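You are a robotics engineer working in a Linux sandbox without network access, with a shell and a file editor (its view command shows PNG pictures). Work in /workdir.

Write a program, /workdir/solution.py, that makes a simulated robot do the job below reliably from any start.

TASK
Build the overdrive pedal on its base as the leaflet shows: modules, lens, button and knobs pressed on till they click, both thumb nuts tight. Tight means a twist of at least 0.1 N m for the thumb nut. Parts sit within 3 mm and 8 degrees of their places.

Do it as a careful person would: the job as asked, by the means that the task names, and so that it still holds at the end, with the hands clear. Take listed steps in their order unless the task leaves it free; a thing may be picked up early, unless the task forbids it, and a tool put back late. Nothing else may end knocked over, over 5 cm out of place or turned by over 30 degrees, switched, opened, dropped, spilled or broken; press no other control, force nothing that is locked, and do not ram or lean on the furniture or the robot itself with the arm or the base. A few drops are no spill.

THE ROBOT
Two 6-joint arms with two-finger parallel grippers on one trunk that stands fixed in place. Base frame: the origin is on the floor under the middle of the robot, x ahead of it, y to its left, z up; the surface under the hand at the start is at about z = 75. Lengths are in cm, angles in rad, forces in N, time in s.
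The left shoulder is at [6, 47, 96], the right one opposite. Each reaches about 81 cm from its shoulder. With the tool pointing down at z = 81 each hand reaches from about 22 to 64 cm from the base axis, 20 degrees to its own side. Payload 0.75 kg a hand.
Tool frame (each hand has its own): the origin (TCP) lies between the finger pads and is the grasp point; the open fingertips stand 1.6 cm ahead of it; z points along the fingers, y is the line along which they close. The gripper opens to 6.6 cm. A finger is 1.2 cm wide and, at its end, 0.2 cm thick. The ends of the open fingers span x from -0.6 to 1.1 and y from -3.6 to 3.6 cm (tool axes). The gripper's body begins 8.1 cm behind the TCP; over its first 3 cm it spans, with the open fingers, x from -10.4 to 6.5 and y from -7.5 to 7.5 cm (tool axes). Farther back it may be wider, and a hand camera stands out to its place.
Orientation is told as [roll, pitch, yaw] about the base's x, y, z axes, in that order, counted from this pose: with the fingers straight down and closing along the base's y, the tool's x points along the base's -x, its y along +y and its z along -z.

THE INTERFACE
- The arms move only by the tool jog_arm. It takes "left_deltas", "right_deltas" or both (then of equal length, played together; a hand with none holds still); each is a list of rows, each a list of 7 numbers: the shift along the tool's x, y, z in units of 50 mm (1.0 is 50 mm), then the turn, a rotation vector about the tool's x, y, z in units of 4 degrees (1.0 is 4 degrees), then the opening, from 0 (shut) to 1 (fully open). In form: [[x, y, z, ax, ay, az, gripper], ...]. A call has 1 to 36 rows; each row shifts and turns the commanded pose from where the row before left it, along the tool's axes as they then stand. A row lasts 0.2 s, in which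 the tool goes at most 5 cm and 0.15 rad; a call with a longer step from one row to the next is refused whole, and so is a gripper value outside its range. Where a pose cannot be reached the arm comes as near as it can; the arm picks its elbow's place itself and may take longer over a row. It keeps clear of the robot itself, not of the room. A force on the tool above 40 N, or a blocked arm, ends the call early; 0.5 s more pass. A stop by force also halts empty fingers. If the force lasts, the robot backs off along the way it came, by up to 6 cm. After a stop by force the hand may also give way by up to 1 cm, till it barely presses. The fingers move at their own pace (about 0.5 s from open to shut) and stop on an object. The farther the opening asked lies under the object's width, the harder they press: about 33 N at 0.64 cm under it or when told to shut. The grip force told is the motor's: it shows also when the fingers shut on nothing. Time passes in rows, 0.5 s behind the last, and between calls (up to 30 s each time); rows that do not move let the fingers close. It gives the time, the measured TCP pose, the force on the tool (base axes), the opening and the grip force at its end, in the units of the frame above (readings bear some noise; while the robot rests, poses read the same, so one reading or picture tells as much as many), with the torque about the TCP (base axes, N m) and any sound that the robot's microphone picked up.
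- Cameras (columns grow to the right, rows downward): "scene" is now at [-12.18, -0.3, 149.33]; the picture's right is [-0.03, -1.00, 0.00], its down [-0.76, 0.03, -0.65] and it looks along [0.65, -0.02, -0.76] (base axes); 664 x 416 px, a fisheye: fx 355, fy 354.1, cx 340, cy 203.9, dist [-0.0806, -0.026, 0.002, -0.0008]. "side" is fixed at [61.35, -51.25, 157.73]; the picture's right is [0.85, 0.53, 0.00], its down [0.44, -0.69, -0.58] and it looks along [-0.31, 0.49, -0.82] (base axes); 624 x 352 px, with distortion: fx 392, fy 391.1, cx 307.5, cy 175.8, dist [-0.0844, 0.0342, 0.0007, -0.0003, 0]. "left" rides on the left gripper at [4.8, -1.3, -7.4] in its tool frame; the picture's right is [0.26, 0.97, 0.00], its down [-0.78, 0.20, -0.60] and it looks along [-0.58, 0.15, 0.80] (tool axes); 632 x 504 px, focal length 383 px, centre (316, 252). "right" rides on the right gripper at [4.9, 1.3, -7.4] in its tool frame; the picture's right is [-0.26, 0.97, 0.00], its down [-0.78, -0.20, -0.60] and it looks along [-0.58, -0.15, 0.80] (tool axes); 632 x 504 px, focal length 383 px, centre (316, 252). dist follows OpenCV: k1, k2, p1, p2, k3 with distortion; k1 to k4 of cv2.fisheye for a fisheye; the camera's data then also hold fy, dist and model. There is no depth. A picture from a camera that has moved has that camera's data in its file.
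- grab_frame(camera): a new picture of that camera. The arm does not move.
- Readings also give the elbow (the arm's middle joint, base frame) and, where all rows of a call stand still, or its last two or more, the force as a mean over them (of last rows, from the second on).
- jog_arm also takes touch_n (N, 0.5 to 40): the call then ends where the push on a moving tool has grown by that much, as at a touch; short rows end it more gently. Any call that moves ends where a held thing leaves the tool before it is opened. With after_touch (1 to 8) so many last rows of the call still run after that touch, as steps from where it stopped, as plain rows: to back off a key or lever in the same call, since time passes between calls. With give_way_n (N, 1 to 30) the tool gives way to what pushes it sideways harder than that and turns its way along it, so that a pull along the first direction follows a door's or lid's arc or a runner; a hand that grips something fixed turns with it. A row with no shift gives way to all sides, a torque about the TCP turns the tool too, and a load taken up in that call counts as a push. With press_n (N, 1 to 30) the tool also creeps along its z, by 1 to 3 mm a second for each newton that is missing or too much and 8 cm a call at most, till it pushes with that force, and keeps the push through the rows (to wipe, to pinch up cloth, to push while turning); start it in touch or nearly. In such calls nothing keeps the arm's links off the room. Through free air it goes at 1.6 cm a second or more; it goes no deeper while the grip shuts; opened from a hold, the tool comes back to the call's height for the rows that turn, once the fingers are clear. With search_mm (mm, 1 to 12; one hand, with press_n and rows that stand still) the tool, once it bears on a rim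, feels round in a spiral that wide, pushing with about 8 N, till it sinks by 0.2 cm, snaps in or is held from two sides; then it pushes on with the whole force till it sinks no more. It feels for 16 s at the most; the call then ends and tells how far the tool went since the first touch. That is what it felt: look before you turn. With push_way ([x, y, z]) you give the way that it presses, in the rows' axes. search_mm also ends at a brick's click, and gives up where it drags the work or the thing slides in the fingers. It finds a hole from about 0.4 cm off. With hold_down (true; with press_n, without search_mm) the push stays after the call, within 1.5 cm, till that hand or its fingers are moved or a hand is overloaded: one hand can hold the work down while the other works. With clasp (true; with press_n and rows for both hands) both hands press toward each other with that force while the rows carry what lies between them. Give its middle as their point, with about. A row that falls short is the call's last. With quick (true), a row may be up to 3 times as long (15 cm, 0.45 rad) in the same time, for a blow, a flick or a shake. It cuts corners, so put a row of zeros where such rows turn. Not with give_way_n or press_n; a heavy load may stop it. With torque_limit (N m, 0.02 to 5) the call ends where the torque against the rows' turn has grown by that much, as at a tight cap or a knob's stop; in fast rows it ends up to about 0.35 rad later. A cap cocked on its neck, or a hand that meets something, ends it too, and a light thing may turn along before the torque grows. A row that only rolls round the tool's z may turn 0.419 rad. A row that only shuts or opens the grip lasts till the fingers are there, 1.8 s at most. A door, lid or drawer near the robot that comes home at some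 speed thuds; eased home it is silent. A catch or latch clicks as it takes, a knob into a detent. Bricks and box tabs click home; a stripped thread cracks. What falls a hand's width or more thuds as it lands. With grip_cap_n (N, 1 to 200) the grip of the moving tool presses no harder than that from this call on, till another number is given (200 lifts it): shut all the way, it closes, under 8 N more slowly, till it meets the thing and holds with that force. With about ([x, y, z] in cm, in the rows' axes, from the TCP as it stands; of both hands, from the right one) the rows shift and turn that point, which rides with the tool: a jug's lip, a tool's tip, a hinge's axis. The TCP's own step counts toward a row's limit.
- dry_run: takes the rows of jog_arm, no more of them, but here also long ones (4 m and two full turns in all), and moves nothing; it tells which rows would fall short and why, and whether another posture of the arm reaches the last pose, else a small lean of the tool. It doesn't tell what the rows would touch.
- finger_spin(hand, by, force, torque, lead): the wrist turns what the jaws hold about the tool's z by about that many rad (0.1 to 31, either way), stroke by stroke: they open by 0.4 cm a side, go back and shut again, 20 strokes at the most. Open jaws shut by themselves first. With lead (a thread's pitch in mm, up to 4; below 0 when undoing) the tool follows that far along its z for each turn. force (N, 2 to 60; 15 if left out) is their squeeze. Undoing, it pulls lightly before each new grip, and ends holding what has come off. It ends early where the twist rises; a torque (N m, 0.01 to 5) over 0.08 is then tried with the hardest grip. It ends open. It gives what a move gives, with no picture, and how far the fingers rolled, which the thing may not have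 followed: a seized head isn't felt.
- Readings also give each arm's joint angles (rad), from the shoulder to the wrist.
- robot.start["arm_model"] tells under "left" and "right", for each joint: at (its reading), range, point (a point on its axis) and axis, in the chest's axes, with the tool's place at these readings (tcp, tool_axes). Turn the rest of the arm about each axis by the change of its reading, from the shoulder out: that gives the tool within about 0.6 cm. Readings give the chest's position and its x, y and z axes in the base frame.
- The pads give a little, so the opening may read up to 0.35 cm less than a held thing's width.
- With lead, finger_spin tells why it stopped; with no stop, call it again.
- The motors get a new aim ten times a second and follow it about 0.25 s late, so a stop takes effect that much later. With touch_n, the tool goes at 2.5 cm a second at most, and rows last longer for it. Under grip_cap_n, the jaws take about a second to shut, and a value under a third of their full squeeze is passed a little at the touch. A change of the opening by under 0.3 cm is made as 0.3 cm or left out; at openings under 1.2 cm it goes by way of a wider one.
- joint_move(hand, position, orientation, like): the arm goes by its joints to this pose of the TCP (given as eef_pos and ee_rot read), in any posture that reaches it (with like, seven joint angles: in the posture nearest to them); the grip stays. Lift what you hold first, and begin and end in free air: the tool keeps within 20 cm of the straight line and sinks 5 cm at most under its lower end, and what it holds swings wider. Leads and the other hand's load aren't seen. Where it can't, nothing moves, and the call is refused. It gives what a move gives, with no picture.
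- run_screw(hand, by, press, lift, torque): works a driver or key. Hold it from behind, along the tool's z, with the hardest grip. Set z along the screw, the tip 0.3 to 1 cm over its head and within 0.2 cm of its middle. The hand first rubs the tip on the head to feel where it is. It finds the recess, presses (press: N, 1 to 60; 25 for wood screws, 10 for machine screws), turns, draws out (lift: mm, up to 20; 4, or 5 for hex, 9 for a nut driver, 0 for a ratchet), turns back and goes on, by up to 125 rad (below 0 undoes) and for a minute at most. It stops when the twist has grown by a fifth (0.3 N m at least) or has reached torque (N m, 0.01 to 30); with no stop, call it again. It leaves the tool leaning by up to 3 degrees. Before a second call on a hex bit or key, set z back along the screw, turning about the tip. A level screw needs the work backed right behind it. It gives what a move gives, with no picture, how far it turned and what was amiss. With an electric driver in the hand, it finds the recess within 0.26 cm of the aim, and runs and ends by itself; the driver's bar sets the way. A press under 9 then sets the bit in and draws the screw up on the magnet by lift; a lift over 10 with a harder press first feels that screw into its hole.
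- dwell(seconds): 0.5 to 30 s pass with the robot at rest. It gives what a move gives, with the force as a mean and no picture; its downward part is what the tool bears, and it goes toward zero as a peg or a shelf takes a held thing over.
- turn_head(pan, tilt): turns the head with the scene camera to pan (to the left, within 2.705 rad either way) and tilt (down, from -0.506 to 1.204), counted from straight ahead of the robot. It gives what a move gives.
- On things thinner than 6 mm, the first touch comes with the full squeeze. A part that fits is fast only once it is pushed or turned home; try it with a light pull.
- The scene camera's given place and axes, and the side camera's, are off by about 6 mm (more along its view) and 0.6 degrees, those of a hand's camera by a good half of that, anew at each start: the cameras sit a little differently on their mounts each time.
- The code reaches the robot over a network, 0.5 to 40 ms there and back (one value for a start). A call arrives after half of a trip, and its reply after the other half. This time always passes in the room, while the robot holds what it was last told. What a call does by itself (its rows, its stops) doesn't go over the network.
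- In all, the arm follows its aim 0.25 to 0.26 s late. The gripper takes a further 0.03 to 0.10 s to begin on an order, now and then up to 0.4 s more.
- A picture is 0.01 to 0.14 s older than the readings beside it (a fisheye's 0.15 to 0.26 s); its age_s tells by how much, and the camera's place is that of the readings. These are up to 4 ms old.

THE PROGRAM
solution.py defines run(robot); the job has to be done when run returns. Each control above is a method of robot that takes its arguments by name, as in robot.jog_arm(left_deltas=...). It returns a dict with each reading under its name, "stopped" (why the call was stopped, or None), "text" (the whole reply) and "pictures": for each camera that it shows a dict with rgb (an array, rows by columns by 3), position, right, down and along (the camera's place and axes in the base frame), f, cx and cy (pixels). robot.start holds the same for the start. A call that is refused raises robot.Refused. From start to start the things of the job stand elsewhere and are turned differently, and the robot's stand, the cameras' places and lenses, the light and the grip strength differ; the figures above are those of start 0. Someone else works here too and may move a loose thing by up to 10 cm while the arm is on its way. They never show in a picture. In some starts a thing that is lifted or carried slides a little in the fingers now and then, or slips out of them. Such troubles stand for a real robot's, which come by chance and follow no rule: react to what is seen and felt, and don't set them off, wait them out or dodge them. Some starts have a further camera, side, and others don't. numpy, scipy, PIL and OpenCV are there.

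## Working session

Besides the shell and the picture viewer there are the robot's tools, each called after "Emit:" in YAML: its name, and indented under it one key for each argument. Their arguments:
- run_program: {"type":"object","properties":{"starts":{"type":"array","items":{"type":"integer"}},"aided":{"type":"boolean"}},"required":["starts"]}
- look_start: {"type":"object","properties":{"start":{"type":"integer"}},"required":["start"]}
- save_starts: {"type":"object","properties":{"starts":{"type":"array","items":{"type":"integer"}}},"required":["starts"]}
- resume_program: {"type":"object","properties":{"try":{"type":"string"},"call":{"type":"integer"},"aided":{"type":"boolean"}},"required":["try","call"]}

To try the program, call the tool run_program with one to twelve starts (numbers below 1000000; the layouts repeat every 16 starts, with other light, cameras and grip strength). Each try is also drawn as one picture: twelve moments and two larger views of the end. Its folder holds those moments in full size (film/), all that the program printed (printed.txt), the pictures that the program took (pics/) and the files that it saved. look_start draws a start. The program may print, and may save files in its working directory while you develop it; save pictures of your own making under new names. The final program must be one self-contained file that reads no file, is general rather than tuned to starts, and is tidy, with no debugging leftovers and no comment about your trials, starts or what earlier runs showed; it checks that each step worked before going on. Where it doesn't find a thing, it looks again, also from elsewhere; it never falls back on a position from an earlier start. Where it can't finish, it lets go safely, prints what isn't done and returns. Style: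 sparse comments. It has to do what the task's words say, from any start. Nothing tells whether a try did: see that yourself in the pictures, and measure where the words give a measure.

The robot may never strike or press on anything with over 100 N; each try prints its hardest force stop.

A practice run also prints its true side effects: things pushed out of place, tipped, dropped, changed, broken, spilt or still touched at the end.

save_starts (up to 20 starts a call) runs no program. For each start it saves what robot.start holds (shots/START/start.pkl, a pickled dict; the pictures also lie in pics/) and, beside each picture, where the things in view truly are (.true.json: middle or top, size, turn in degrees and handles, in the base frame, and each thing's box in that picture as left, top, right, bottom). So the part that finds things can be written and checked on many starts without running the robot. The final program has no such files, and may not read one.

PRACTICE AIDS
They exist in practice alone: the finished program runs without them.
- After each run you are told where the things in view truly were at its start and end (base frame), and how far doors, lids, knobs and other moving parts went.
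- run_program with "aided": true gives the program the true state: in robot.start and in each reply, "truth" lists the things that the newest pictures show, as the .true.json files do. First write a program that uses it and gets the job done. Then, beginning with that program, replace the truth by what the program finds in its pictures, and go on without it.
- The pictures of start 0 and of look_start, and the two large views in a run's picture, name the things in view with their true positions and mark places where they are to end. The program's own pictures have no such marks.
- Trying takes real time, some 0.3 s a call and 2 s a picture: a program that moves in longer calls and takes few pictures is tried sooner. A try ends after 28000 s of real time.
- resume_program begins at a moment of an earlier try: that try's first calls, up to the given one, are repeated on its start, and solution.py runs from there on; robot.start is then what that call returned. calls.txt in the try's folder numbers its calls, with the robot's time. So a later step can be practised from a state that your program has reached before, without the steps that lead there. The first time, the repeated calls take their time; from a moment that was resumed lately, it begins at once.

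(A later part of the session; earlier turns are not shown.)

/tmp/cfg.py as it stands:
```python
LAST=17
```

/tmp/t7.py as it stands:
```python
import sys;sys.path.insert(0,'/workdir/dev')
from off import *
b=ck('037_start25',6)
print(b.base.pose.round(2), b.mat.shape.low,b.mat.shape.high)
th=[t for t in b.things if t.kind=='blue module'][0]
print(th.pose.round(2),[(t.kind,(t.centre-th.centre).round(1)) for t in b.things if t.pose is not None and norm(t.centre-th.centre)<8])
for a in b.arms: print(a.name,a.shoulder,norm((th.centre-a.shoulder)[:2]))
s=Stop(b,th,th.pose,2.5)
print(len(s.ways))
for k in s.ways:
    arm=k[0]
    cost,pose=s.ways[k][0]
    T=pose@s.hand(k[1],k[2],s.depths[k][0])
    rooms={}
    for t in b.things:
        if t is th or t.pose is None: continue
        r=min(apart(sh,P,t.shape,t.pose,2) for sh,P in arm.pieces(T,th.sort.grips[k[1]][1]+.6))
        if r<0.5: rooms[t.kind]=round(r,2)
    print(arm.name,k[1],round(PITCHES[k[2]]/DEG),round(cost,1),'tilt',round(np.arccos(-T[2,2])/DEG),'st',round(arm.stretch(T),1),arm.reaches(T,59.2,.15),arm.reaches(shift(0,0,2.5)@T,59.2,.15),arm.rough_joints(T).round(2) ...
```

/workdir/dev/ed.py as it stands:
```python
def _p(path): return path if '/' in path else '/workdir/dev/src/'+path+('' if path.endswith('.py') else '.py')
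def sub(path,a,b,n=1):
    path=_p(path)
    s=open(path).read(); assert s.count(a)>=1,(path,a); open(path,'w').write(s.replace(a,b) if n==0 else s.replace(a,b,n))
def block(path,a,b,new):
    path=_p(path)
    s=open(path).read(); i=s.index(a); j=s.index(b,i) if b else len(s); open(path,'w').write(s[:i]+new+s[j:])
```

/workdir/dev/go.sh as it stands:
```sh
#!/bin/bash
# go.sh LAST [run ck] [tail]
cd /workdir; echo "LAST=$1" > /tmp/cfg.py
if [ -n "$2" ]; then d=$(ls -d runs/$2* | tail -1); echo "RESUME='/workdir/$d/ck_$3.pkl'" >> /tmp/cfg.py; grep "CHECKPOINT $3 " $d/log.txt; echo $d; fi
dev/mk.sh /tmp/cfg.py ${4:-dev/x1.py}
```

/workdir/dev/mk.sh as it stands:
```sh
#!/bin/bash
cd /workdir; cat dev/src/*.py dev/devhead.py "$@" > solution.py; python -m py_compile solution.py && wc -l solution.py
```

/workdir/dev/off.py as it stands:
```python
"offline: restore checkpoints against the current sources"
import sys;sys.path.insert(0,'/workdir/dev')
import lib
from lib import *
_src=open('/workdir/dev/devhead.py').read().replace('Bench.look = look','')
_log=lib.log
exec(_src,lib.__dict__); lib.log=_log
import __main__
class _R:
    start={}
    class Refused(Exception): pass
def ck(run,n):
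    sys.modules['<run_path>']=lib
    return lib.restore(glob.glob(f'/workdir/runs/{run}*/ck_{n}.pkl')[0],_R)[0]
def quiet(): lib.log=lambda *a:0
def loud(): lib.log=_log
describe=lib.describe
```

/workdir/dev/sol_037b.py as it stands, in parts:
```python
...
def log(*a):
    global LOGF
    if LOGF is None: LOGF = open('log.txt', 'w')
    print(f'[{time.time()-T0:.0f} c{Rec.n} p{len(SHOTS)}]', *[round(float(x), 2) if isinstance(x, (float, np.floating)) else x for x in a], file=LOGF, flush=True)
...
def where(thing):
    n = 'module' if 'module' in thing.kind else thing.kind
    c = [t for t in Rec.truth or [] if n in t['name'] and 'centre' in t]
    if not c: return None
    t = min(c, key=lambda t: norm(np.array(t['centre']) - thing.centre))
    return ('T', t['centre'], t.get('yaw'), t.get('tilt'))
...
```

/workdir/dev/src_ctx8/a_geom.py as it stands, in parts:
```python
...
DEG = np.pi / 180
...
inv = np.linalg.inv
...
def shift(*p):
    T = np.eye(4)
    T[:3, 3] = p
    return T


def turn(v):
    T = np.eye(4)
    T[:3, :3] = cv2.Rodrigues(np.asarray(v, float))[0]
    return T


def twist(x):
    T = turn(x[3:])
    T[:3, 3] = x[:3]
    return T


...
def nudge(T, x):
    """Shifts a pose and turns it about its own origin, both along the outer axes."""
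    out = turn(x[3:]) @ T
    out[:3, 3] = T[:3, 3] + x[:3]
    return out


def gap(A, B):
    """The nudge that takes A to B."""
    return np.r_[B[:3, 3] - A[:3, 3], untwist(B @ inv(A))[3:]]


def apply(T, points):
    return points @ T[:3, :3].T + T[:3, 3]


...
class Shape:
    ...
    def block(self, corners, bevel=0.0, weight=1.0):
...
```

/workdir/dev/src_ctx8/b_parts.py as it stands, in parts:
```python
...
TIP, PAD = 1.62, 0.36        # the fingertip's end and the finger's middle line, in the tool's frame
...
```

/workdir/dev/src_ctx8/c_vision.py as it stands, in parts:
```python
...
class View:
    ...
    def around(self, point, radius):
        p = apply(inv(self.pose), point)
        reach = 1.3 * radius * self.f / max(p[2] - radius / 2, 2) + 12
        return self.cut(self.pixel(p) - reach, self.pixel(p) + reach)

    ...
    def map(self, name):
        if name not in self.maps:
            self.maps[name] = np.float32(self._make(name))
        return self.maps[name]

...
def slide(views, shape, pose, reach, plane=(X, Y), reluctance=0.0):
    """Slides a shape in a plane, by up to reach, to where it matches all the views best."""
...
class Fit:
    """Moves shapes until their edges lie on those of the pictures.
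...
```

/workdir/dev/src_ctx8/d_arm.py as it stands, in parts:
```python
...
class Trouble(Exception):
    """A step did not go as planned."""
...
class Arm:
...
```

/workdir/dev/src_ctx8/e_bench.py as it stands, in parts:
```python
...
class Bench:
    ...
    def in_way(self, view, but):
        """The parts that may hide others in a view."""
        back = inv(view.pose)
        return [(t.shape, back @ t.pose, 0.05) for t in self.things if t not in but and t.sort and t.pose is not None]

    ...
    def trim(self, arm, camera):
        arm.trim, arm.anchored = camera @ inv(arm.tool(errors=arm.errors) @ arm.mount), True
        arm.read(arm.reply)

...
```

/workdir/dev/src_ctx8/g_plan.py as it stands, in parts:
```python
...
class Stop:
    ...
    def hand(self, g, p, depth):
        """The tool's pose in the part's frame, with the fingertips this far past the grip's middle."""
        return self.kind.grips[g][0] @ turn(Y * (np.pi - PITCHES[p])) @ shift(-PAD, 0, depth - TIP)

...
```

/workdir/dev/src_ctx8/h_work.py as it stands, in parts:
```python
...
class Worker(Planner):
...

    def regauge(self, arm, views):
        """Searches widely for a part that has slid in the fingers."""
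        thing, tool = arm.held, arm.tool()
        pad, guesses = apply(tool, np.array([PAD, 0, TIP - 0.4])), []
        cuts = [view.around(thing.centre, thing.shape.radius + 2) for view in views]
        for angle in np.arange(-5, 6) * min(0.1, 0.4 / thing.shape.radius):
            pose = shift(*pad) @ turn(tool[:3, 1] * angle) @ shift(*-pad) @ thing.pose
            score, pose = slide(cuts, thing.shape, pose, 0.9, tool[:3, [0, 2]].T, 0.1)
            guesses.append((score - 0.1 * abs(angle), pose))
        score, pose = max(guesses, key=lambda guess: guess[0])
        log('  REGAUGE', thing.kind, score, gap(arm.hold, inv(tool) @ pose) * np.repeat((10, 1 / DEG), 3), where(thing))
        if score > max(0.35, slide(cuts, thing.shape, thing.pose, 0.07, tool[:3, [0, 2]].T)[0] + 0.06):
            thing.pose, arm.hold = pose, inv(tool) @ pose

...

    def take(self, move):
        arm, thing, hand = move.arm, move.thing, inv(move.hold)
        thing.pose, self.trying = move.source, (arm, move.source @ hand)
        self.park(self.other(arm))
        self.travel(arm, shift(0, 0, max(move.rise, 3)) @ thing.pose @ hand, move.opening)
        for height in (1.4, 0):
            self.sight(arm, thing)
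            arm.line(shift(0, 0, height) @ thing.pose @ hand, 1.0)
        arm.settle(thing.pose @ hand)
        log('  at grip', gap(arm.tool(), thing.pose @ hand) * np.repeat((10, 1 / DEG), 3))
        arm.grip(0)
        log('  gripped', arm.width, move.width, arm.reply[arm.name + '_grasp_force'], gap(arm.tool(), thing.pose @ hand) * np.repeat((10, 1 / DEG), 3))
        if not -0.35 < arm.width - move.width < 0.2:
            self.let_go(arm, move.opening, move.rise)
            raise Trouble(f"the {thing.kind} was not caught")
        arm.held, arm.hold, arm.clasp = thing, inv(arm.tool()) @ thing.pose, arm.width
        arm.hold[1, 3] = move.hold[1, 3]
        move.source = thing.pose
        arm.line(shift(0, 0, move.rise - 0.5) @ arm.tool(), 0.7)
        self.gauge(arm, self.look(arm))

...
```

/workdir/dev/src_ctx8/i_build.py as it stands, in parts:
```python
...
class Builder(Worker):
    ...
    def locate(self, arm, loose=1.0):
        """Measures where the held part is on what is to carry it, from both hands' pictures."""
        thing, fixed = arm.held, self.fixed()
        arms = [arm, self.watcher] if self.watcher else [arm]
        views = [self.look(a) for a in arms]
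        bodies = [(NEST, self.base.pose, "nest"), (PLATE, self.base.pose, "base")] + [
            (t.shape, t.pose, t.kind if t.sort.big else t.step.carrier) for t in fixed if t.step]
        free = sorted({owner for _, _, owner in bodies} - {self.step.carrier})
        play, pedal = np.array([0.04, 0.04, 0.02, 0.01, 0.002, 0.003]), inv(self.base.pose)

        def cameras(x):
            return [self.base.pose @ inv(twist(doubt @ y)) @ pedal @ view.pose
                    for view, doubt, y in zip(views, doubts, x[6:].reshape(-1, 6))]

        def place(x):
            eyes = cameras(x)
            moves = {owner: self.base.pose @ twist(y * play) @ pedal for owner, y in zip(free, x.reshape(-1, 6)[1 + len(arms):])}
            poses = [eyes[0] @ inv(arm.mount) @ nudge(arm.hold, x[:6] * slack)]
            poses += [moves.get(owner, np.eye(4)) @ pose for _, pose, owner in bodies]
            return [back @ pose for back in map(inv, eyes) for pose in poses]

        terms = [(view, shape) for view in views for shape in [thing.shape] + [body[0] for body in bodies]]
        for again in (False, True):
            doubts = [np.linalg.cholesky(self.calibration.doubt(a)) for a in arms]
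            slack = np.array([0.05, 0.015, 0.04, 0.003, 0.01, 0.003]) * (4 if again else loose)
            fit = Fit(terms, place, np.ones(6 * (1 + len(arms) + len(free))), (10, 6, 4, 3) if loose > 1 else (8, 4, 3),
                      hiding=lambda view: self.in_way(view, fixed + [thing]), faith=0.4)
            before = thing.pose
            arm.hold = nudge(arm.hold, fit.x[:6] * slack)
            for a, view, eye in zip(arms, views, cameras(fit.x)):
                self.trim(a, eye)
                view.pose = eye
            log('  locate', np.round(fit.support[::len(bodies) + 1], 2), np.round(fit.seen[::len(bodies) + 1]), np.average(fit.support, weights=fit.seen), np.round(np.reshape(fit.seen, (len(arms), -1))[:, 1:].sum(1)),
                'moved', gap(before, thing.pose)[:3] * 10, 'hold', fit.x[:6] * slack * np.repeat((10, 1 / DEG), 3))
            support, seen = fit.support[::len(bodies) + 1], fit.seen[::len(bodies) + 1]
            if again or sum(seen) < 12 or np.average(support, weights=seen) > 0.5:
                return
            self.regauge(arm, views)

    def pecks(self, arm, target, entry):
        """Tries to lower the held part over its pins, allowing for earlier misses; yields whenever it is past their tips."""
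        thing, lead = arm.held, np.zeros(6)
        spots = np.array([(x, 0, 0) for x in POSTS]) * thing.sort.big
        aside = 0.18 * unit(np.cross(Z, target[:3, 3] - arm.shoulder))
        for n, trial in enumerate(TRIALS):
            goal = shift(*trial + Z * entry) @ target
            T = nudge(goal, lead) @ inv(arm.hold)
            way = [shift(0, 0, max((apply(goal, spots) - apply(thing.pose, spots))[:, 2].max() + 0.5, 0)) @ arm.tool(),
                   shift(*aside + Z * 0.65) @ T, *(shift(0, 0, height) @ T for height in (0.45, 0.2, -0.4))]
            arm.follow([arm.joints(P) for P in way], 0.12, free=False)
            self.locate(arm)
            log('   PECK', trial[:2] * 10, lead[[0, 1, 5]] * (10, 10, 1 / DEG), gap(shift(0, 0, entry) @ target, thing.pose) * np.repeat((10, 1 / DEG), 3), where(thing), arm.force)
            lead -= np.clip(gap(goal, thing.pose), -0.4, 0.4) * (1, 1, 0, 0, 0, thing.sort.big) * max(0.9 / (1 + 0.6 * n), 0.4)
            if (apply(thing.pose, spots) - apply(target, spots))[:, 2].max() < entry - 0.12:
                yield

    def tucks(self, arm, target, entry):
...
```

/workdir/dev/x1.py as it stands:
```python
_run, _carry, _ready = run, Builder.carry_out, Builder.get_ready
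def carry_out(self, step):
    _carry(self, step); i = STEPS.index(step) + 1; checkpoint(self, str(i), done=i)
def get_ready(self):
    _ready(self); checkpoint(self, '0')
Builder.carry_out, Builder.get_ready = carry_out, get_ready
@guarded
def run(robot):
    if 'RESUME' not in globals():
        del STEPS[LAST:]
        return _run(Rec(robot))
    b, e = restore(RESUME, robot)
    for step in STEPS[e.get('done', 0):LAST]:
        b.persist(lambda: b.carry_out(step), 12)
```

```bash
cd /workdir/dev; cat >> /tmp/e1.py <<'E'
block('h_work','    def regauge(','    def take(','''    def slid(self, arm, views):
        """Searches widely for a part that has slid in the fingers; gives its likeliest pose in the hand."""
        thing, tool = arm.held, arm.tool()
        pad, guesses = apply(tool, np.array([PAD, 0, TIP - 0.4])), []
        cuts = [view.around(thing.centre, thing.shape.radius + 2) for view in views]
        for angle in np.arange(-5, 6) * min(0.1, 0.4 / thing.shape.radius):
            pose = shift(*pad) @ turn(tool[:3, 1] * angle) @ shift(*-pad) @ thing.pose
            score, pose = slide(cuts, thing.shape, pose, 1.3 if thing.sort.big else 0.9, tool[:3, [0, 2]].T, 0.1)
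            guesses.append((score - 0.1 * abs(angle), pose))
        score, pose = max(guesses, key=lambda guess: guess[0])
        log('  REGAUGE', thing.kind, score, gap(arm.hold, inv(tool) @ pose) * np.repeat((10, 1 / DEG), 3), where(thing))
        return inv(tool) @ pose

    def gauge(self, arm, view, slack=1.0):
        """Measures how the part sits in the fingers."""
        thing, back = arm.held, inv(arm.mount)
        cut = view.around(thing.centre, thing.shape.radius + 2)

        def attempt(hold, slack):
            sigma = np.array([0.12, 0.03, 0.08, 0.008, 0.02, 0.008]) * slack
            fit = Fit([(cut, thing.shape)], lambda x: [back @ nudge(hold, x)], sigma, (8, 4, 3))
            log('  gauge', thing.kind, fit.support[0], fit.seen[0], fit.x * np.repeat((10, 1 / DEG), 3), 'width', arm.width)
            return fit.merit, fit.seen[0], nudge(hold, fit.x)

        merit, seen, hold = attempt(arm.hold, slack)
        if merit < 0.62 and seen > 12:
            other = attempt(self.slid(arm, [view]), 2)
            merit, seen, hold = other if other[0] > merit + 0.08 else (merit, seen, hold)
        if merit > 0.45:
            arm.hold, thing.pose = hold, arm.tool() @ hold

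''')
block('i_build','        def cameras(x):','    def pecks(','''        terms = [(view, shape) for view in views for shape in [thing.shape] + [body[0] for body in bodies]]

        def attempt(hold, loose):
            doubts = [np.linalg.cholesky(self.calibration.doubt(a)) for a in arms]
            slack = np.array([0.05, 0.015, 0.04, 0.003, 0.01, 0.003]) * loose

            def cameras(x):
                return [self.base.pose @ inv(twist(doubt @ y)) @ pedal @ view.pose
                        for view, doubt, y in zip(views, doubts, x[6:].reshape(-1, 6))]

            def place(x):
                eyes = cameras(x)
                moves = {owner: self.base.pose @ twist(y * play) @ pedal for owner, y in zip(free, x.reshape(-1, 6)[1 + len(arms):])}
                poses = [eyes[0] @ inv(arm.mount) @ nudge(hold, x[:6] * slack)]
                poses += [moves.get(owner, np.eye(4)) @ pose for _, pose, owner in bodies]
                return [back @ pose for back in map(inv, eyes) for pose in poses]

            fit = Fit(terms, place, np.ones(6 * (1 + len(arms) + len(free))), (10, 6, 4, 3) if loose > 1 else (8, 4, 3),
                      hiding=lambda view: self.in_way(view, fixed + [thing]), faith=0.4)
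            support, seen = fit.support[::len(bodies) + 1], fit.seen[::len(bodies) + 1]
            log('  locate', np.round(support, 2), np.round(seen), fit.merit, np.round(np.reshape(fit.seen, (len(arms), -1))[:, 1:].sum(1)),
                'moved', gap(thing.pose, cameras(fit.x)[0] @ inv(arm.mount) @ nudge(hold, fit.x[:6] * slack))[:3] * 10, 'hold', fit.x[:6] * slack * np.repeat((10, 1 / DEG), 3))
            return np.average(support, weights=seen) if sum(seen) > 12 else 1, nudge(hold, fit.x[:6] * slack), cameras(fit.x)

        merit, hold, eyes = attempt(arm.hold, loose)
        if merit < 0.58:
            other = attempt(self.slid(arm, views), 4)
            merit, hold, eyes = other if other[0] > merit + 0.08 else (merit, hold, eyes)
        if merit < 0.28:
            raise Trouble(f"the {thing.kind} is not seen in the fingers")
        arm.hold = hold
        for a, eye in zip(arms, eyes):
            self.trim(a, eye)

''')
sub('i_build','''        play, pedal = np.array([0.04, 0.04, 0.02, 0.01, 0.002, 0.003]), inv(self.base.pose)

        terms''','''        play, pedal = np.array([0.04, 0.04, 0.02, 0.01, 0.002, 0.003]), inv(self.base.pose)
        terms''')
sub('i_build','''            lead -= np.clip(gap(goal, thing.pose), -0.4, 0.4) * (1, 1, 0, 0, 0, thing.sort.big) * max(0.9 / (1 + 0.6 * n), 0.4)
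''','''            miss = gap(goal, thing.pose) + np.r_[Z * (0.4 - max(arm.force[2] - 1, 0) / 13), 0, 0, 0]
            lead -= np.clip(miss, -0.4, 0.4) * (1, 1, 0.7, 0, 0, thing.sort.big) * max(0.9 / (1 + 0.6 * n), 0.4)
''')
sub('i_build',"lead[[0, 1, 5]] * (10, 10, 1 / DEG)","lead[[0, 1, 2, 5]] * (10, 10, 10, 1 / DEG)")
E
PYTHONPATH=. python /tmp/e1.py; cat t_lay.py
```

```text
"kinematic dry runs of the planner: t_lay.py seed jitter layouts..."
import sys,time,json;sys.path.insert(0,'/workdir/dev')
from off import *
quiet();seed=int(sys.argv[1]);jit=float(sys.argv[2])
def tele(self,path,*a,**k):
    self.q=path[-1]
    if self.held: self.held.pose=self.tool()@self.hold
    self.width=self.width if self.held else self.opening
    return False
Arm.follow=tele
def layout(n,rng):
    b=ck('036_start19',0);T={}
    for f in glob.glob(f'/workdir/shots/{n}/**/*.true.json',recursive=True):
        d=json.load(open(f)); d=d if isinstance(d,list) else d.get('things',d)
        for t in d: T[t['name'],tuple(t.get('centre',()))]=t
    bd=[t for t in T.values() if 'board' in t['name']][0]['centre']
    mv=shift(bd[0]-9.3,bd[1],76.4)@turn(-Z*np.pi/2)@inv(b.base.pose)
    for t in b.things:
        if t.kind!='trunk': t.pose=mv@t.pose
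    parts=[t for t in b.things if t.sort and t.kind!='board']
    for t in parts: t.pose=None
    def put(th,xy,yaw,rest):
        th.pose=None;p=np.r_[xy,0.]
        fl=b.surface(p+th.shape.radius*.55*np.array([X,Y,-X,-Y,0*X])*(0 if th.sort.big else 1))
        P=shift(*xy,fl.max())@turn(Z*yaw)@th.sort.rests[rest][0]
        return P,np.ptp(fl)<.01
    for t in T.values():
        k=t['name'].replace('thumb ','');k=[q for q in KINDS if q in k or ('module' in q and 'module' in k and q.split()[0] in k)]
        th=[p for p in parts if k and p.kind==k[0] and p.pose is None]
        if th and 'yaw' in t:
            lie=t.get('tilt') not in(0,180);th=th[0]
            th.pose,_=put(th,t['centre'][:2],t['yaw']*DEG+(lie and 'spacer' in th.kind)*rng.integers(2)*np.pi/2,int(lie))
            th.pose[2,3]+=t['foot_top_z'][0]-apply(th.pose,np.vstack(th.shape.corners))[:,2].min()
    for th in parts:
        if th.pose is None or (rng.random()<jit):
            old=th.pose[:2,3] if th.pose is not None else b.base.pose[:2,3]+(0,-22)
            for _ in range(500):
                a=rng.random()*6.3;P,flat=put(th,old+rng.random()**.5*10*np.array([np.cos(a),np.sin(a)]),rng.random()*6.3,rng.integers(len(th.sort.rests))*(rng.random()<.3))
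                if flat and not b.on_pedal(P) and all(apart(th.shape,P,o.shape,o.pose,1)>.4 for o in b.things if o.pose is not None and o.kind not in('mat','low clutter')) and P[0,3]<b.base.pose[0,3]+(15 if P[1,3]>b.base.pose[1,3]-15 else 11): break
            th.pose=P
    return b
for n in map(int,sys.argv[3:]):
    b=layout(n,np.random.default_rng(seed*100+n));out=[];t0=time.time()
    for a in b.arms: a.trim=np.eye(4)
    for i,step in enumerate(STEPS):
        goal=b.place_of(step);th=min((t for t in b.things if t.kind==step.kind and not t.step),key=lambda t:norm(t.centre-goal[:3,3]));s='';p0=th.pose;th0=th;b.step=step
        try:
            for _ in range(7):
                m=b.plan(th0,goal,step.rise);arm=m.arm;th=m.thing;s+='*'*(th is not th0);s+=arm.name[0]+(f'{m.cost:.0f}' if m.cost>3 else '');hand=inv(m.hold);th.pose=m.source
                b.park(b.other(arm));b.travel(arm,shift(0,0,max(m.rise,3))@th.pose@hand,m.opening)
                arm.held,arm.hold,arm.width=th,m.hold,m.width;arm.follow([arm.joints(shift(0,0,m.rise-.5)@th.pose@hand)])
                b.travel(arm,shift(0,0,step.rise if m.seated else 1.5)@m.target@hand)
                if m.seated and not b.watch(arm,m.target): s+='(nowatch)'
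                arm.held=None;th.pose=m.target;arm.opening=m.release;arm.follow([arm.joints(shift(0,0,max(step.rise,2.2) if m.seated else 3)@th.pose@hand)])
                if m.seated: break
            else: s+=' LOOP'
            th.step=step
            if step.kind=='nut':
                arm=min(b.arms,key=lambda a:norm(a.shoulder-th.centre));sp,pose,pi=b.stance(arm,th.pose);b.park(b.other(arm));b.travel(arm,pose(0,2),2.6);s+=f'~{pi/DEG:.0f}/{sp:.1f}'
        except Trouble as e:
            s+=f' !!{e} {(p0[:3,3]-b.base.pose[:3,3]).round(1)} up{p0[2,:3].round(0)} ax{p0[:2,2].round(1)}'
            for a in b.arms: a.held=None
        th=th0;th.pose=goal;th.step=step;out.append(s)
    print(n,' '.join(out),f'{time.time()-t0:.0f}s',flush=True)
```

```bash
cd /workdir/dev; cat > /tmp/e2.py <<'E'
from ed import *
sub('i_build','''        merit, hold, eyes = attempt(arm.hold, loose)
        if merit < 0.58:
''','''        def adopt(eyes):
            for a, view, eye in zip(arms, views, eyes):
                view.pose = eye
                self.trim(a, eye)

        merit, hold, eyes = attempt(arm.hold, loose)
        if merit < 0.58:
            adopt(eyes)
''')
sub('i_build','''        arm.hold = hold
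        for a, eye in zip(arms, eyes):
            self.trim(a, eye)
''','''        arm.hold = hold
        adopt(eyes)
''')
sub('/workdir/dev/t_lay.py',"mv=shift(bd[0]-9.3,bd[1],76.4)","import os;dx=float(os.environ.get('DX',0));mv=shift(bd[0]-9.3,bd[1],76.4)")
sub('/workdir/dev/t_lay.py',"            th.pose=P\n    return b","            th.pose=P\n    for t in b.things:\n        if t.kind!='trunk': t.pose=shift(dx,0,0)@t.pose\n    return b")
E
PYTHONPATH=. python /tmp/e2.py; cd ..; python /tmp/t7.py | grep -v "inf {" | tail -8; (DX=1.2 python dev/t_lay.py 1 0 0 1 2 3 4 5 6 7 > /tmp/l1.txt 2>&1 &  DX=1.2 python dev/t_lay.py 1 0 8 9 10 11 12 13 14 15 > /tmp/l2.txt 2>&1; wait); cat /tmp/l1.txt /tmp/l2.txt
```

```text
right 1 -142 1.6 tilt 38 st 57.9 True True [ 0.9   1.12  0.79 -0.64  0.87  1.18] 2.5484683708892764 {'mat': np.float64(0.21)}
right 1 -135 1.8 tilt 45 st 56.6 True True [ 0.93  1.09  0.92 -0.89  0.78  1.42] 2.093011730297577 {'mat': np.float64(0.21)}
right 1 -45 2.5 tilt 45 st 56.3 True True [ 0.94  1.08  0.95 -0.91  0.77 -1.69] 2.8314244528387507 {'base': np.float64(0.21), 'mat': np.float64(0.22)}
right 1 -38 2.2 tilt 38 st 57.6 True True [ 0.91  1.11  0.83 -0.66  0.85 -1.93] 2.977412215996168 {'mat': np.float64(0.22)}
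right 1 38 1.6 tilt 38 st 57.9 True True [ 0.9   1.12  0.79 -0.64  0.87  1.18] 2.5484683708892764 {'mat': np.float64(0.21)}
right 1 45 1.8 tilt 45 st 56.6 True True [ 0.93  1.09  0.92 -0.89  0.78  1.42] 2.093011730297577 {'mat': np.float64(0.21)}
right 1 135 2.5 tilt 45 st 56.3 True True [ 0.94  1.08  0.95 -0.91  0.77 -1.69] 2.8314244528387538 {'base': np.float64(0.21), 'mat': np.float64(0.22)}
right 1 142 2.2 tilt 38 st 57.6 True True [ 0.91  1.11  0.83 -0.66  0.85 -1.93] 2.9774122159961665 {'mat': np.float64(0.22)}
0 l l r l r3l r4 r l l l r3l~0/2.5 r~0/2.5 r r r4 r r 23s
1 l r r r r3 r7l r l l5 l r~0/2.5 r~0/2.5 r r r r r 23s
2 l l3r r r4 r4l r10l7 r l l3r l r5~0/2.5 r~0/2.5 r r r3 r r 35s
3 l l3 r r r r7l r7r l l3r l r~0/2.5 r~0/2.5 r r r r r 29s
4 l l5r r5l l r4l r4l r4 l l5 l r3l~0/2.5 r~25/1.2 r r r3l r14r6l r 37s
5 l l3 r r r r r l l9r l r~0/2.5 r~0/2.5 r r r r r 30s
6 l l r5l l r4l r4l r4l l9l l l r4l~0/2.5 r~40/1.1 r3 r4l r3l r3l r3l 36s
7 l l r5l l l l3 l3 l l l l~0/2.5 r~0/2.5 r3 l l l l4 31s
8 l l3 r r r r r l r l r~0/2.5 r~0/2.5 r r r r r 20s
9 l l r3l l r3l l r6l l l l l3~0/2.5 r~0/2.5 r3 r3l l l r3l 35s
10 l r r r r r r6r l l5 l r~0/2.5 r~0/2.5 r r r r r 22s
11 l l3 r r r r r l r l r~0/2.5 r~0/2.5 r r r r r 20s
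12 l l r5l l r11l7l r4l r7l l15l6l l l r3l~0/2.5 r~40/1.1 r3 r5l r4l r3l r5 44s
13 l l r4l l r3l r3l r4l l l l l4~0/2.5 r~20/1.2 r r3 l4(nowatch) r5 l 31s
14 l l14l5r r r r11l r8l r7r l l5 l r~0/2.5 r~0/2.5 r r r r r 33s
15 l l r5l l r4l l l l l l l~0/2.5 r~0/2.5 r3 r3l l l4 l5 32s
```

```bash
cd /workdir
dev/go.sh 17
```

```text
2219 solution.py
```

Emit:
run_program:
  starts: [20,25,26,33,34,35,38,44,45,46]
  aided: true

```text
start 20: the program ran to its end; ended at 1872 s after 1011 calls; force stops 0; side effects: none; picture: runs/040_start20/film.png
truly, at the start (base frame, cm): block battery middle [40.8, -12.0, 76.7], turned -11.0 degrees; long spacer middle [37.3, 27.6, 75.9], turned 138.0 degrees; long spacer middle [59.2, 19.3, 76.8], turned 2.0 degrees; pedal circuit board middle [57.0, 5.0, 78.8], turned -90.0 degrees; short spacer middle [53.7, 20.0, 76.7], turned 57.0 degrees; pedal cover middle [58.9, 34.1, 78.2], turned 14.0 degrees; tone module middle [57.2, -24.1, 76.5], turned -145.0 degrees; tone module middle [57.6, -15.1, 76.5], turned 36.0 degrees; tone module middle [56.4, -9.3, 76.5], turned -8.0 degrees; thumb nut middle [47.4, -11.0, 76.5], turned -90.0 degrees; thumb nut middle [47.4, -16.0, 76.5], turned -90.0 degrees; lamp lens middle [48.1, -27.0, 76.4], turned 137.0 degrees; foot button middle [48.9, -32.6, 76.5], turned 159.0 degrees; pedal knob middle [52.7, -11.0, 76.8], turned -90.0 degrees; pedal knob middle [52.7, -16.4, 76.8], turned -90.0 degrees; pedal knob middle [52.7, -21.8, 76.8], turned -90.0 degrees
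truly, at the end (base frame, cm): block battery middle [47.7, 4.9, 77.2], turned -90.0 degrees; long spacer middle [47.7, -4.6, 77.3], turned 95.0 degrees; long spacer middle [47.7, 14.4, 77.3], turned -43.0 degrees; pedal circuit board middle [47.7, 4.9, 80.2], turned -90.0 degrees; short spacer middle [47.7, 14.5, 79.2], turned 11.0 degrees; pedal cover middle [47.7, 5.0, 78.7], turned -90.0 degrees; tone module middle [47.7, 9.6, 79.2], turned 90.0 degrees; tone module middle [47.7, 6.2, 79.2], turned 90.0 degrees; tone module middle [47.7, 1.7, 79.2], turned -89.0 degrees; thumb nut middle [47.7, 14.4, 81.0], turned -80.0 degrees; thumb nut middle [47.7, -4.6, 81.0], turned -117.0 degrees; lamp lens middle [47.7, 1.6, 80.9], turned 166.0 degrees; foot button middle [47.7, -1.5, 81.9], turned -172.0 degrees; pedal knob middle [47.7, 11.3, 81.4], turned -19.0 degrees; pedal knob middle [47.7, 7.9, 81.4], turned -73.0 degrees; pedal knob middle [47.7, 4.5, 81.4], turned -75.0 degrees
The pedal is built.
4396 s; cpu 193 MB 268

start 25: the program ran to its end; ended at 1761 s after 1072 calls; force stops 0; side effects: none; picture: runs/040_start25/film.png
truly, at the start (base frame, cm): block battery middle [38.4, -16.1, 76.7], turned 83.0 degrees; long spacer middle [35.5, 41.8, 76.8], turned 108.0 degrees; long spacer middle [45.8, 28.9, 76.8], turned 158.0 degrees; pedal circuit board middle [52.0, 15.0, 78.8], turned -90.0 degrees; short spacer middle [30.8, 10.7, 75.8], turned 166.0 degrees; short spacer middle [40.7, 44.2, 76.7], turned -94.0 degrees; pedal cover middle [53.6, 45.4, 78.2], turned -91.0 degrees; tone module middle [53.1, -5.2, 76.5], turned -67.0 degrees; tone module middle [45.7, -17.4, 76.5], turned 85.0 degrees; tone module middle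 [53.8, -1.0, 76.6], turned -87.0 degrees; thumb nut middle [49.9, -15.3, 76.5], turned 24.0 degrees; thumb nut middle [42.7, -9.7, 76.5], turned -54.0 degrees; lamp lens middle [45.4, -13.8, 76.4], turned 10.0 degrees; foot button middle [50.8, -25.6, 76.5], turned -156.0 degrees; pedal knob middle [47.7, -1.0, 76.8], turned -90.0 degrees; pedal knob middle [42.8, -2.3, 76.8], turned -134.0 degrees
truly, at the end (base frame, cm): block battery middle [42.7, 15.0, 77.2], turned -90.0 degrees; long spacer middle [42.7, 5.4, 77.3], turned 81.0 degrees; long spacer middle [42.7, 24.5, 77.3], turned 143.0 degrees; pedal circuit board middle [42.7, 15.0, 80.2], turned -90.0 degrees; short spacer middle [42.6, 24.4, 79.2], turned -166.0 degrees; pedal cover middle [42.6, 15.0, 78.7], turned -90.0 degrees; tone module middle [42.7, 19.7, 79.2], turned 90.0 degrees; tone module middle [42.7, 16.3, 79.2], turned 91.0 degrees; tone module middle [42.7, 11.8, 79.2], turned -90.0 degrees; thumb nut middle [42.7, 5.5, 81.0], turned 29.0 degrees; thumb nut middle [42.7, 24.5, 81.0], turned -79.0 degrees; lamp lens middle [42.6, 11.6, 80.9], turned -6.0 degrees; foot button middle [42.7, 8.6, 81.9], turned -141.0 degrees; pedal knob middle [42.7, 21.4, 81.4], turned -75.0 degrees; pedal knob middle [42.7, 18.0, 81.4], turned -133.0 degrees; pedal knob middle [42.7, 14.6, 81.4], turned -17.0 degrees
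The pedal is built.
3920 s; cpu 198 MB 259

start 26: the program ran to its end; ended at 1709 s after 1017 calls; force stops 0; side effects: none; picture: runs/040_start26/film.png
truly, at the start (base frame, cm): block battery middle [35.5, -8.9, 76.7], turned 108.0 degrees; long spacer middle [36.6, 1.3, 76.8], turned -67.0 degrees; long spacer middle [46.6, 15.2, 76.8], turned 0.0 degrees; pedal circuit board middle [52.0, 0.0, 78.8], turned -90.0 degrees; short spacer middle [34.1, 20.3, 76.7], turned 66.0 degrees; short spacer middle [45.5, 27.0, 76.7], turned -134.0 degrees; pedal cover middle [51.8, 25.5, 78.2], turned -90.0 degrees; tone module middle [43.4, -25.5, 76.5], turned -78.0 degrees; tone module middle [47.8, -12.7, 76.5], turned 89.0 degrees; tone module middle [50.3, -30.6, 76.5], turned -109.0 degrees; thumb nut middle [44.1, -13.3, 76.5], turned -79.0 degrees; thumb nut middle [50.1, -27.3, 76.5], turned -86.0 degrees; lamp lens middle [45.3, -20.3, 76.4], turned 77.0 degrees; foot button middle [44.8, -41.1, 76.5], turned 34.0 degrees; pedal knob middle [47.7, -16.0, 76.8], turned -90.0 degrees; pedal knob middle [53.3, -18.5, 76.8], turned 104.0 degrees
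truly, at the end (base frame, cm): block battery middle [42.7, -0.1, 77.2], turned -90.0 degrees; long spacer middle [42.7, -9.5, 77.3], turned -114.0 degrees; long spacer middle [42.7, 9.4, 77.3], turned -45.0 degrees; pedal circuit board middle [42.7, -0.1, 80.2], turned -90.0 degrees; short spacer middle [42.7, -9.5, 79.2], turned -166.0 degrees; pedal cover middle [42.7, 0.0, 78.7], turned -90.0 degrees; tone module middle [42.7, 4.6, 79.2], turned -90.0 degrees; tone module middle [42.7, 1.2, 79.2], turned 90.0 degrees; tone module middle [42.7, -3.3, 79.2], turned 90.0 degrees; thumb nut middle [42.7, 9.5, 81.0], turned -105.0 degrees; thumb nut middle [42.7, -9.5, 81.0], turned -91.0 degrees; lamp lens middle [42.6, -3.4, 80.9], turned 136.0 degrees; foot button middle [42.7, -6.5, 81.9], turned 63.0 degrees; pedal knob middle [42.7, 6.3, 81.4], turned -77.0 degrees; pedal knob middle [42.7, 2.9, 81.4], turned 146.0 degrees; pedal knob middle [42.7, -0.5, 81.4], turned 30.0 degrees
The pedal is built.
3942 s; cpu 206 MB 267

start 33: the program ran to its end; ended at 1652 s after 994 calls; force stops 0; side effects: none; picture: runs/040_start33/film.png
truly, at the start (base frame, cm): block battery middle [34.5, -15.7, 76.7], turned -109.0 degrees; long spacer middle [36.1, 5.0, 76.8], turned 135.0 degrees; long spacer middle [45.6, 24.1, 76.8], turned 106.0 degrees; pedal circuit board middle [52.0, 0.0, 78.8], turned -90.0 degrees; short spacer middle [32.0, 15.6, 75.8], turned 136.0 degrees; short spacer middle [46.5, 14.1, 76.7], turned -64.0 degrees; pedal cover middle [51.8, 25.5, 78.2], turned -90.0 degrees; tone module middle [53.0, -12.6, 76.5], turned 72.0 degrees; tone module middle [51.1, -21.0, 76.5], turned 54.0 degrees; tone module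 middle [45.0, -30.2, 76.5], turned 65.0 degrees; thumb nut middle [48.8, -12.7, 76.5], turned 79.0 degrees; thumb nut middle [42.7, -26.0, 76.5], turned 17.0 degrees; lamp lens middle [53.8, -31.0, 76.4], turned -90.0 degrees; foot button middle [44.1, -35.2, 76.5], turned -169.0 degrees; pedal knob middle [52.9, -25.6, 76.8], turned 111.0 degrees; pedal knob middle [53.8, -17.4, 76.8], turned -93.0 degrees
truly, at the end (base frame, cm): block battery middle [42.7, -0.1, 77.2], turned -90.0 degrees; long spacer middle [42.7, 9.5, 77.3], turned 136.0 degrees; long spacer middle [42.7, -9.5, 77.3], turned 122.0 degrees; pedal circuit board middle [42.7, 0.0, 80.2], turned -90.0 degrees; short spacer middle [42.7, -9.6, 79.2], turned 49.0 degrees; short spacer middle [42.7, 9.5, 79.2], turned -143.0 degrees; pedal cover middle [42.7, 0.0, 78.7], turned -90.0 degrees; tone module middle [42.7, 4.7, 79.2], turned 90.0 degrees; tone module middle [42.7, 1.3, 79.2], turned 90.0 degrees; tone module middle [42.7, -3.2, 79.2], turned -90.0 degrees; thumb nut middle [42.7, 9.5, 81.0], turned 43.0 degrees; thumb nut middle [42.7, -9.5, 81.0], turned 12.0 degrees; lamp lens middle [42.7, -3.4, 80.9], turned -15.0 degrees; foot button middle [42.7, -6.4, 81.9], turned -140.0 degrees; pedal knob middle [42.7, -0.4, 81.4], turned 142.0 degrees; pedal knob middle [42.7, 6.4, 81.4], turned -33.0 degrees
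The pedal is built.
3765 s; cpu 180 MB 263

start 34: the program ran to its end; ended at 1803 s after 1079 calls; force stops 0; side effects: none; picture: runs/040_start34/film.png
truly, at the start (base frame, cm): block battery middle [42.6, -28.4, 76.7], turned -29.0 degrees; long spacer middle [33.9, 18.5, 75.9], turned 102.0 degrees; long spacer middle [56.0, 20.2, 76.8], turned 2.0 degrees; pedal circuit board middle [57.0, 0.0, 78.8], turned -90.0 degrees; short spacer middle [41.4, 16.1, 76.7], turned -50.0 degrees; short spacer middle [52.6, 20.7, 76.7], turned -135.0 degrees; pedal cover middle [47.4, 32.6, 78.2], turned 23.0 degrees; tone module middle [53.4, -19.4, 76.5], turned -99.0 degrees; tone module middle [57.3, -16.4, 76.5], turned -157.0 degrees; tone module middle [47.9, -29.6, 76.5], turned -26.0 degrees; thumb nut middle [47.4, -16.0, 76.5], turned -90.0 degrees; thumb nut middle [51.9, -23.1, 76.5], turned -42.0 degrees; lamp lens middle [57.0, -22.6, 76.4], turned 149.0 degrees; foot button middle [48.8, -36.4, 76.5], turned 146.0 degrees; pedal knob middle [52.8, -13.7, 76.8], turned -5.0 degrees; pedal knob middle [58.1, -25.8, 76.8], turned -179.0 degrees
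truly, at the end (base frame, cm): block battery middle [47.6, -0.1, 77.2], turned -90.0 degrees; long spacer middle [47.7, -9.5, 77.3], turned 99.0 degrees; long spacer middle [47.7, 9.5, 77.3], turned -42.0 degrees; pedal circuit board middle [47.7, 0.0, 80.2], turned -90.0 degrees; short spacer middle [47.7, 9.5, 79.2], turned -83.0 degrees; short spacer middle [47.7, -9.5, 79.2], turned -138.0 degrees; pedal cover middle [47.7, 0.0, 78.7], turned -90.0 degrees; tone module middle [47.7, 4.7, 79.2], turned 90.0 degrees; tone module middle [47.7, 1.3, 79.2], turned -90.0 degrees; tone module middle [47.7, -3.2, 79.2], turned -88.0 degrees; thumb nut middle [47.7, 9.5, 81.0], turned -111.0 degrees; thumb nut middle [47.7, -9.5, 81.0], turned -44.0 degrees; lamp lens middle [47.7, -3.4, 80.9], turned -169.0 degrees; foot button middle [47.7, -6.4, 81.9], turned 175.0 degrees; pedal knob middle [47.7, 6.4, 81.4], turned -21.0 degrees; pedal knob middle [47.7, -0.4, 81.4], turned -149.0 degrees
The pedal is built.
4097 s; cpu 200 MB 277

start 35: the program ran to its end; ended at 1580 s after 961 calls; force stops 0; side effects: none; picture: runs/040_start35/film.png
truly, at the start (base frame, cm): block battery middle [39.9, -28.9, 76.7], turned 50.0 degrees; long spacer middle [36.1, 26.8, 76.8], turned 136.0 degrees; long spacer middle [50.8, 18.3, 76.8], turned -155.0 degrees; pedal circuit board middle [52.0, 0.0, 78.8], turned -90.0 degrees; short spacer middle [31.4, 8.8, 75.8], turned -115.0 degrees; short spacer middle [53.4, 33.4, 76.7], turned -9.0 degrees; pedal cover middle [46.3, 33.8, 78.2], turned -86.0 degrees; tone module middle [53.2, -12.8, 76.5], turned -155.0 degrees; tone module middle [53.8, -26.0, 76.6], turned -96.0 degrees; tone module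 middle [53.8, -16.0, 76.6], turned -87.0 degrees; thumb nut middle [43.1, -17.2, 76.5], turned -170.0 degrees; thumb nut middle [42.4, -21.0, 76.5], turned -90.0 degrees; lamp lens middle [53.8, -31.0, 76.4], turned -90.0 degrees; foot button middle [50.3, -38.4, 76.5], turned 47.0 degrees; pedal knob middle [47.7, -16.0, 76.8], turned -90.0 degrees; pedal knob middle [47.7, -21.4, 76.8], turned -90.0 degrees
truly, at the end (base frame, cm): block battery middle [42.6, -0.1, 77.2], turned -90.0 degrees; long spacer middle [42.7, -9.6, 77.3], turned 138.0 degrees; long spacer middle [42.6, 9.4, 77.3], turned -169.0 degrees; pedal circuit board middle [42.7, -0.1, 80.2], turned -90.0 degrees; short spacer middle [42.7, 9.4, 79.2], turned 174.0 degrees; short spacer middle [42.7, -9.5, 79.2], turned -54.0 degrees; pedal cover middle [42.6, 0.0, 78.7], turned -90.0 degrees; tone module middle [42.7, 4.6, 79.2], turned 90.0 degrees; tone module middle [42.7, 1.2, 79.2], turned -90.0 degrees; tone module middle [42.7, -3.3, 79.2], turned -90.0 degrees; thumb nut middle [42.7, 9.4, 81.0], turned 174.0 degrees; thumb nut middle [42.7, -9.6, 81.0], turned -92.0 degrees; lamp lens middle [42.6, -3.4, 80.9], turned -15.0 degrees; foot button middle [42.7, -6.5, 81.9], turned 76.0 degrees; pedal knob middle [42.7, 6.3, 81.4], turned -76.0 degrees; pedal knob middle [42.7, 2.9, 81.4], turned -61.0 degrees
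The pedal is built.
3581 s; cpu 182 MB 279

start 38: the program ran to its end; ended at 2151 s after 1225 calls; force stops 0; side effects: none; picture: runs/040_start38/film.png
truly, at the start (base frame, cm): block battery middle [42.3, -11.9, 76.7], turned 95.0 degrees; long spacer middle [38.4, 20.8, 76.8], turned 51.0 degrees; long spacer middle [38.3, -0.3, 76.8], turned 36.0 degrees; pedal circuit board middle [57.0, 10.0, 78.8], turned -90.0 degrees; short spacer middle [36.5, 8.6, 75.6], turned 94.0 degrees; short spacer middle [49.9, 37.3, 76.7], turned -149.0 degrees; pedal cover middle [59.4, 41.9, 78.2], turned 93.0 degrees; tone module middle [48.2, -15.8, 76.5], turned -143.0 degrees; tone module middle [51.7, -17.4, 76.5], turned -61.0 degrees; tone module middle [58.1, -4.4, 76.5], turned 95.0 degrees; thumb nut middle [54.8, -4.1, 76.5], turned 93.0 degrees; thumb nut middle [47.6, -5.3, 76.5], turned 58.0 degrees; lamp lens middle [52.8, -7.8, 76.4], turned -98.0 degrees; foot button middle [56.4, -31.0, 76.5], turned 121.0 degrees; pedal knob middle [53.7, -11.9, 76.8], turned 10.0 degrees; pedal knob middle [47.7, -22.0, 76.8], turned 178.0 degrees
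truly, at the end (base frame, cm): block battery middle [47.7, 10.1, 77.2], turned -90.0 degrees; long spacer middle [47.6, 19.6, 77.3], turned 51.0 degrees; pedal circuit board middle [47.6, 10.2, 80.2], turned -90.0 degrees; short spacer middle [47.6, 0.7, 79.2], turned 150.0 degrees; pedal cover middle [47.6, 10.2, 78.7], turned -90.0 degrees; tone module middle [47.6, 14.9, 79.2], turned 90.0 degrees; tone module middle [47.6, 11.5, 79.2], turned -90.0 degrees; tone module middle [47.6, 7.0, 79.2], turned -91.0 degrees; thumb nut middle [47.6, 19.6, 81.0], turned 99.0 degrees; thumb nut middle [47.6, 0.6, 81.0], turned 43.0 degrees; lamp lens middle [47.6, 6.8, 80.9], turned -83.0 degrees; foot button middle [47.6, 3.8, 81.9], turned 153.0 degrees; pedal knob middle [47.6, 13.2, 81.4], turned 26.0 degrees; pedal knob middle [47.6, 9.8, 81.4], turned 179.0 degrees; pedal knob middle [47.6, 16.6, 81.4], turned -28.0 degrees; letter middle [51.8, -45.0, 75.2], turned -178.0 degrees
truly, parts that move: adding machine zero key slides from 0 (shut) to 3 (open) mm: -0 at the start, -0 to -0 on the way, -0 at the end; adding machine total key slides from 0 (shut) to 3 (open) mm: -0 at the start, -0 to -0 on the way, -0 at the end; adding machine one key slides from 0 (shut) to 3 (open) mm: -0 at the start, -0 to -0 on the way, -0 at the end
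The pedal is built.
4560 s; cpu 211 MB 267

start 44: the program ran to its end; ended at 1890 s after 1091 calls; force stops 0; side effects: none; picture: runs/040_start44/film.png
truly, at the start (base frame, cm): block battery middle [43.5, -21.3, 76.7], turned -165.0 degrees; long spacer middle [39.7, 32.8, 76.8], turned -4.0 degrees; long spacer middle [46.3, 34.0, 76.8], turned -52.0 degrees; pedal circuit board middle [57.0, 10.0, 78.8], turned -90.0 degrees; short spacer middle [36.7, 8.9, 75.6], turned -133.0 degrees; short spacer middle [49.1, 35.2, 76.7], turned 170.0 degrees; pedal cover middle [55.8, 34.4, 78.2], turned -98.0 degrees; tone module middle [56.9, -11.2, 76.5], turned -137.0 degrees; tone module middle [56.9, -17.9, 76.5], turned -69.0 degrees; tone module middle [58.8, -6.0, 76.6], turned -87.0 degrees; thumb nut middle [50.6, -7.6, 76.5], turned 178.0 degrees; thumb nut middle [47.4, -11.0, 76.5], turned -90.0 degrees; lamp lens middle [54.1, -4.0, 76.4], turned 98.0 degrees; foot button middle [54.0, -29.1, 76.5], turned -160.0 degrees; pedal knob middle [52.8, -15.2, 76.8], turned 180.0 degrees; pedal knob middle [49.2, -20.9, 76.8], turned 25.0 degrees
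truly, at the end (base frame, cm): block battery middle [47.7, 10.0, 77.2], turned -90.0 degrees; long spacer middle [47.7, 0.5, 77.3], turned -17.0 degrees; long spacer middle [47.7, 19.5, 77.3], turned -83.0 degrees; pedal circuit board middle [47.6, 10.0, 80.2], turned -90.0 degrees; short spacer middle [47.6, 19.5, 79.2], turned 98.0 degrees; short spacer middle [47.6, 0.5, 79.2], turned 121.0 degrees; pedal cover middle [47.6, 10.1, 78.7], turned -90.0 degrees; tone module middle [47.6, 14.7, 79.2], turned 90.0 degrees; tone module middle [47.6, 11.3, 79.2], turned 90.0 degrees; tone module middle [47.6, 6.8, 79.2], turned -90.0 degrees; thumb nut middle [47.7, 19.5, 81.0], turned -155.0 degrees; thumb nut middle [47.6, 0.5, 81.0], turned -137.0 degrees; lamp lens middle [47.6, 6.7, 80.9], turned 114.0 degrees; foot button middle [47.6, 3.6, 81.9], turned -133.0 degrees; pedal knob middle [47.6, 13.0, 81.4], turned -165.0 degrees; pedal knob middle [47.6, 9.6, 81.4], turned 25.0 degrees
The pedal is built.
4243 s; cpu 191 MB 268

start 45: the program ran to its end; ended at 2101 s after 1139 calls; force stops 0; side effects: none; picture: runs/040_start45/film.png
truly, at the start (base frame, cm): block battery middle [39.3, -17.5, 76.7], turned -77.0 degrees; long spacer middle [34.1, 14.5, 76.8], turned 149.0 degrees; long spacer middle [46.8, 34.1, 76.8], turned -89.0 degrees; pedal circuit board middle [52.0, 10.0, 78.8], turned -90.0 degrees; short spacer middle [33.8, 25.5, 76.7], turned -98.0 degrees; short spacer middle [50.2, 25.4, 76.7], turned 109.0 degrees; pedal cover middle [44.0, 42.6, 78.2], turned 160.0 degrees; tone module middle [52.4, -12.4, 76.5], turned 144.0 degrees; tone module middle [50.0, -20.1, 76.5], turned 177.0 degrees; tone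 module middle [53.4, -7.6, 76.5], turned -100.0 degrees; thumb nut middle [44.0, -20.9, 76.5], turned -132.0 degrees; thumb nut middle [44.0, -9.2, 76.5], turned -82.0 degrees; lamp lens middle [53.8, -21.0, 76.4], turned -90.0 degrees; foot button middle [47.7, -26.7, 76.5], turned -77.0 degrees; pedal knob middle [45.8, -5.4, 76.8], turned 6.0 degrees; pedal knob middle [47.7, -11.4, 76.8], turned -90.0 degrees
truly, at the end (base frame, cm): block battery middle [42.7, 10.0, 77.2], turned -90.0 degrees; long spacer middle [42.7, 19.4, 77.3], turned 149.0 degrees; long spacer middle [42.7, 0.5, 77.3], turned -109.0 degrees; pedal circuit board middle [42.7, 10.0, 80.2], turned -90.0 degrees; short spacer middle [42.7, 0.5, 79.2], turned -129.0 degrees; short spacer middle [42.7, 19.5, 79.2], turned 61.0 degrees; pedal cover middle [42.6, 10.0, 78.7], turned -90.0 degrees; tone module middle [42.7, 14.7, 79.2], turned 90.0 degrees; tone module middle [42.7, 11.3, 79.2], turned 90.0 degrees; tone module middle [42.7, 6.8, 79.2], turned -90.0 degrees; thumb nut middle [42.7, 0.5, 81.0], turned -143.0 degrees; thumb nut middle [42.7, 19.5, 81.0], turned -107.0 degrees; lamp lens middle [42.6, 6.6, 80.9], turned -29.0 degrees; foot button middle [42.7, 3.6, 81.9], turned -49.0 degrees; pedal knob middle [42.7, 16.4, 81.4], turned 23.0 degrees; pedal knob middle [42.7, 13.0, 81.4], turned -45.0 degrees
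The pedal is built.
4728 s; cpu 203 MB 278

start 46: the program ran to its end; ended at 1878 s after 1127 calls; force stops 0; side effects: none; picture: runs/040_start46/film.png
truly, at the start (base frame, cm): block battery middle [35.5, -15.9, 76.7], turned 49.0 degrees; long spacer middle [31.9, 15.6, 75.6], turned 70.0 degrees; long spacer middle [41.2, 17.4, 76.8], turned -123.0 degrees; pedal circuit board middle [52.0, 0.0, 78.8], turned -90.0 degrees; short spacer middle [35.1, 21.5, 76.7], turned 142.0 degrees; short spacer middle [49.6, 18.7, 76.7], turned -45.0 degrees; pedal cover middle [45.7, 33.0, 78.2], turned 159.0 degrees; tone module middle [42.9, -21.2, 76.5], turned -19.0 degrees; tone module middle [43.1, -25.7, 76.5], turned 102.0 degrees; tone module middle [47.0, -32.3, 76.5], turned -163.0 degrees; thumb nut middle [42.4, -16.0, 76.5], turned -90.0 degrees; thumb nut middle [48.9, -14.1, 76.5], turned 44.0 degrees; lamp lens middle [50.1, -30.4, 76.4], turned 22.0 degrees; foot button middle [52.8, -37.8, 76.5], turned 48.0 degrees; pedal knob middle [53.0, -25.8, 76.8], turned 48.0 degrees; pedal knob middle [49.8, -21.7, 76.8], turned -178.0 degrees
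truly, at the end (base frame, cm): block battery middle [42.7, -0.1, 77.2], turned -91.0 degrees; long spacer middle [42.7, -9.6, 77.3], turned -127.0 degrees; long spacer middle [42.8, 9.5, 77.3], turned -170.0 degrees; pedal circuit board middle [42.7, 0.0, 80.2], turned -90.0 degrees; short spacer middle [42.7, -9.6, 79.2], turned 50.0 degrees; short spacer middle [42.7, 9.4, 79.2], turned -85.0 degrees; pedal cover middle [42.7, 0.0, 78.7], turned -90.0 degrees; tone module middle [42.7, 4.7, 79.2], turned 90.0 degrees; tone module middle [42.7, 1.3, 79.2], turned 90.0 degrees; tone module middle [42.7, -3.2, 79.2], turned 91.0 degrees; thumb nut middle [42.7, -9.6, 81.0], turned -113.0 degrees; thumb nut middle [42.7, 9.4, 81.0], turned 23.0 degrees; lamp lens middle [42.7, -3.4, 80.9], turned 93.0 degrees; foot button middle [42.7, -6.4, 81.9], turned 79.0 degrees; pedal knob middle [42.7, 3.0, 81.4], turned 93.0 degrees; pedal knob middle [42.8, 6.4, 81.4], turned -164.0 degrees
The pedal is built.
4269 s; cpu 214 MB 270
```

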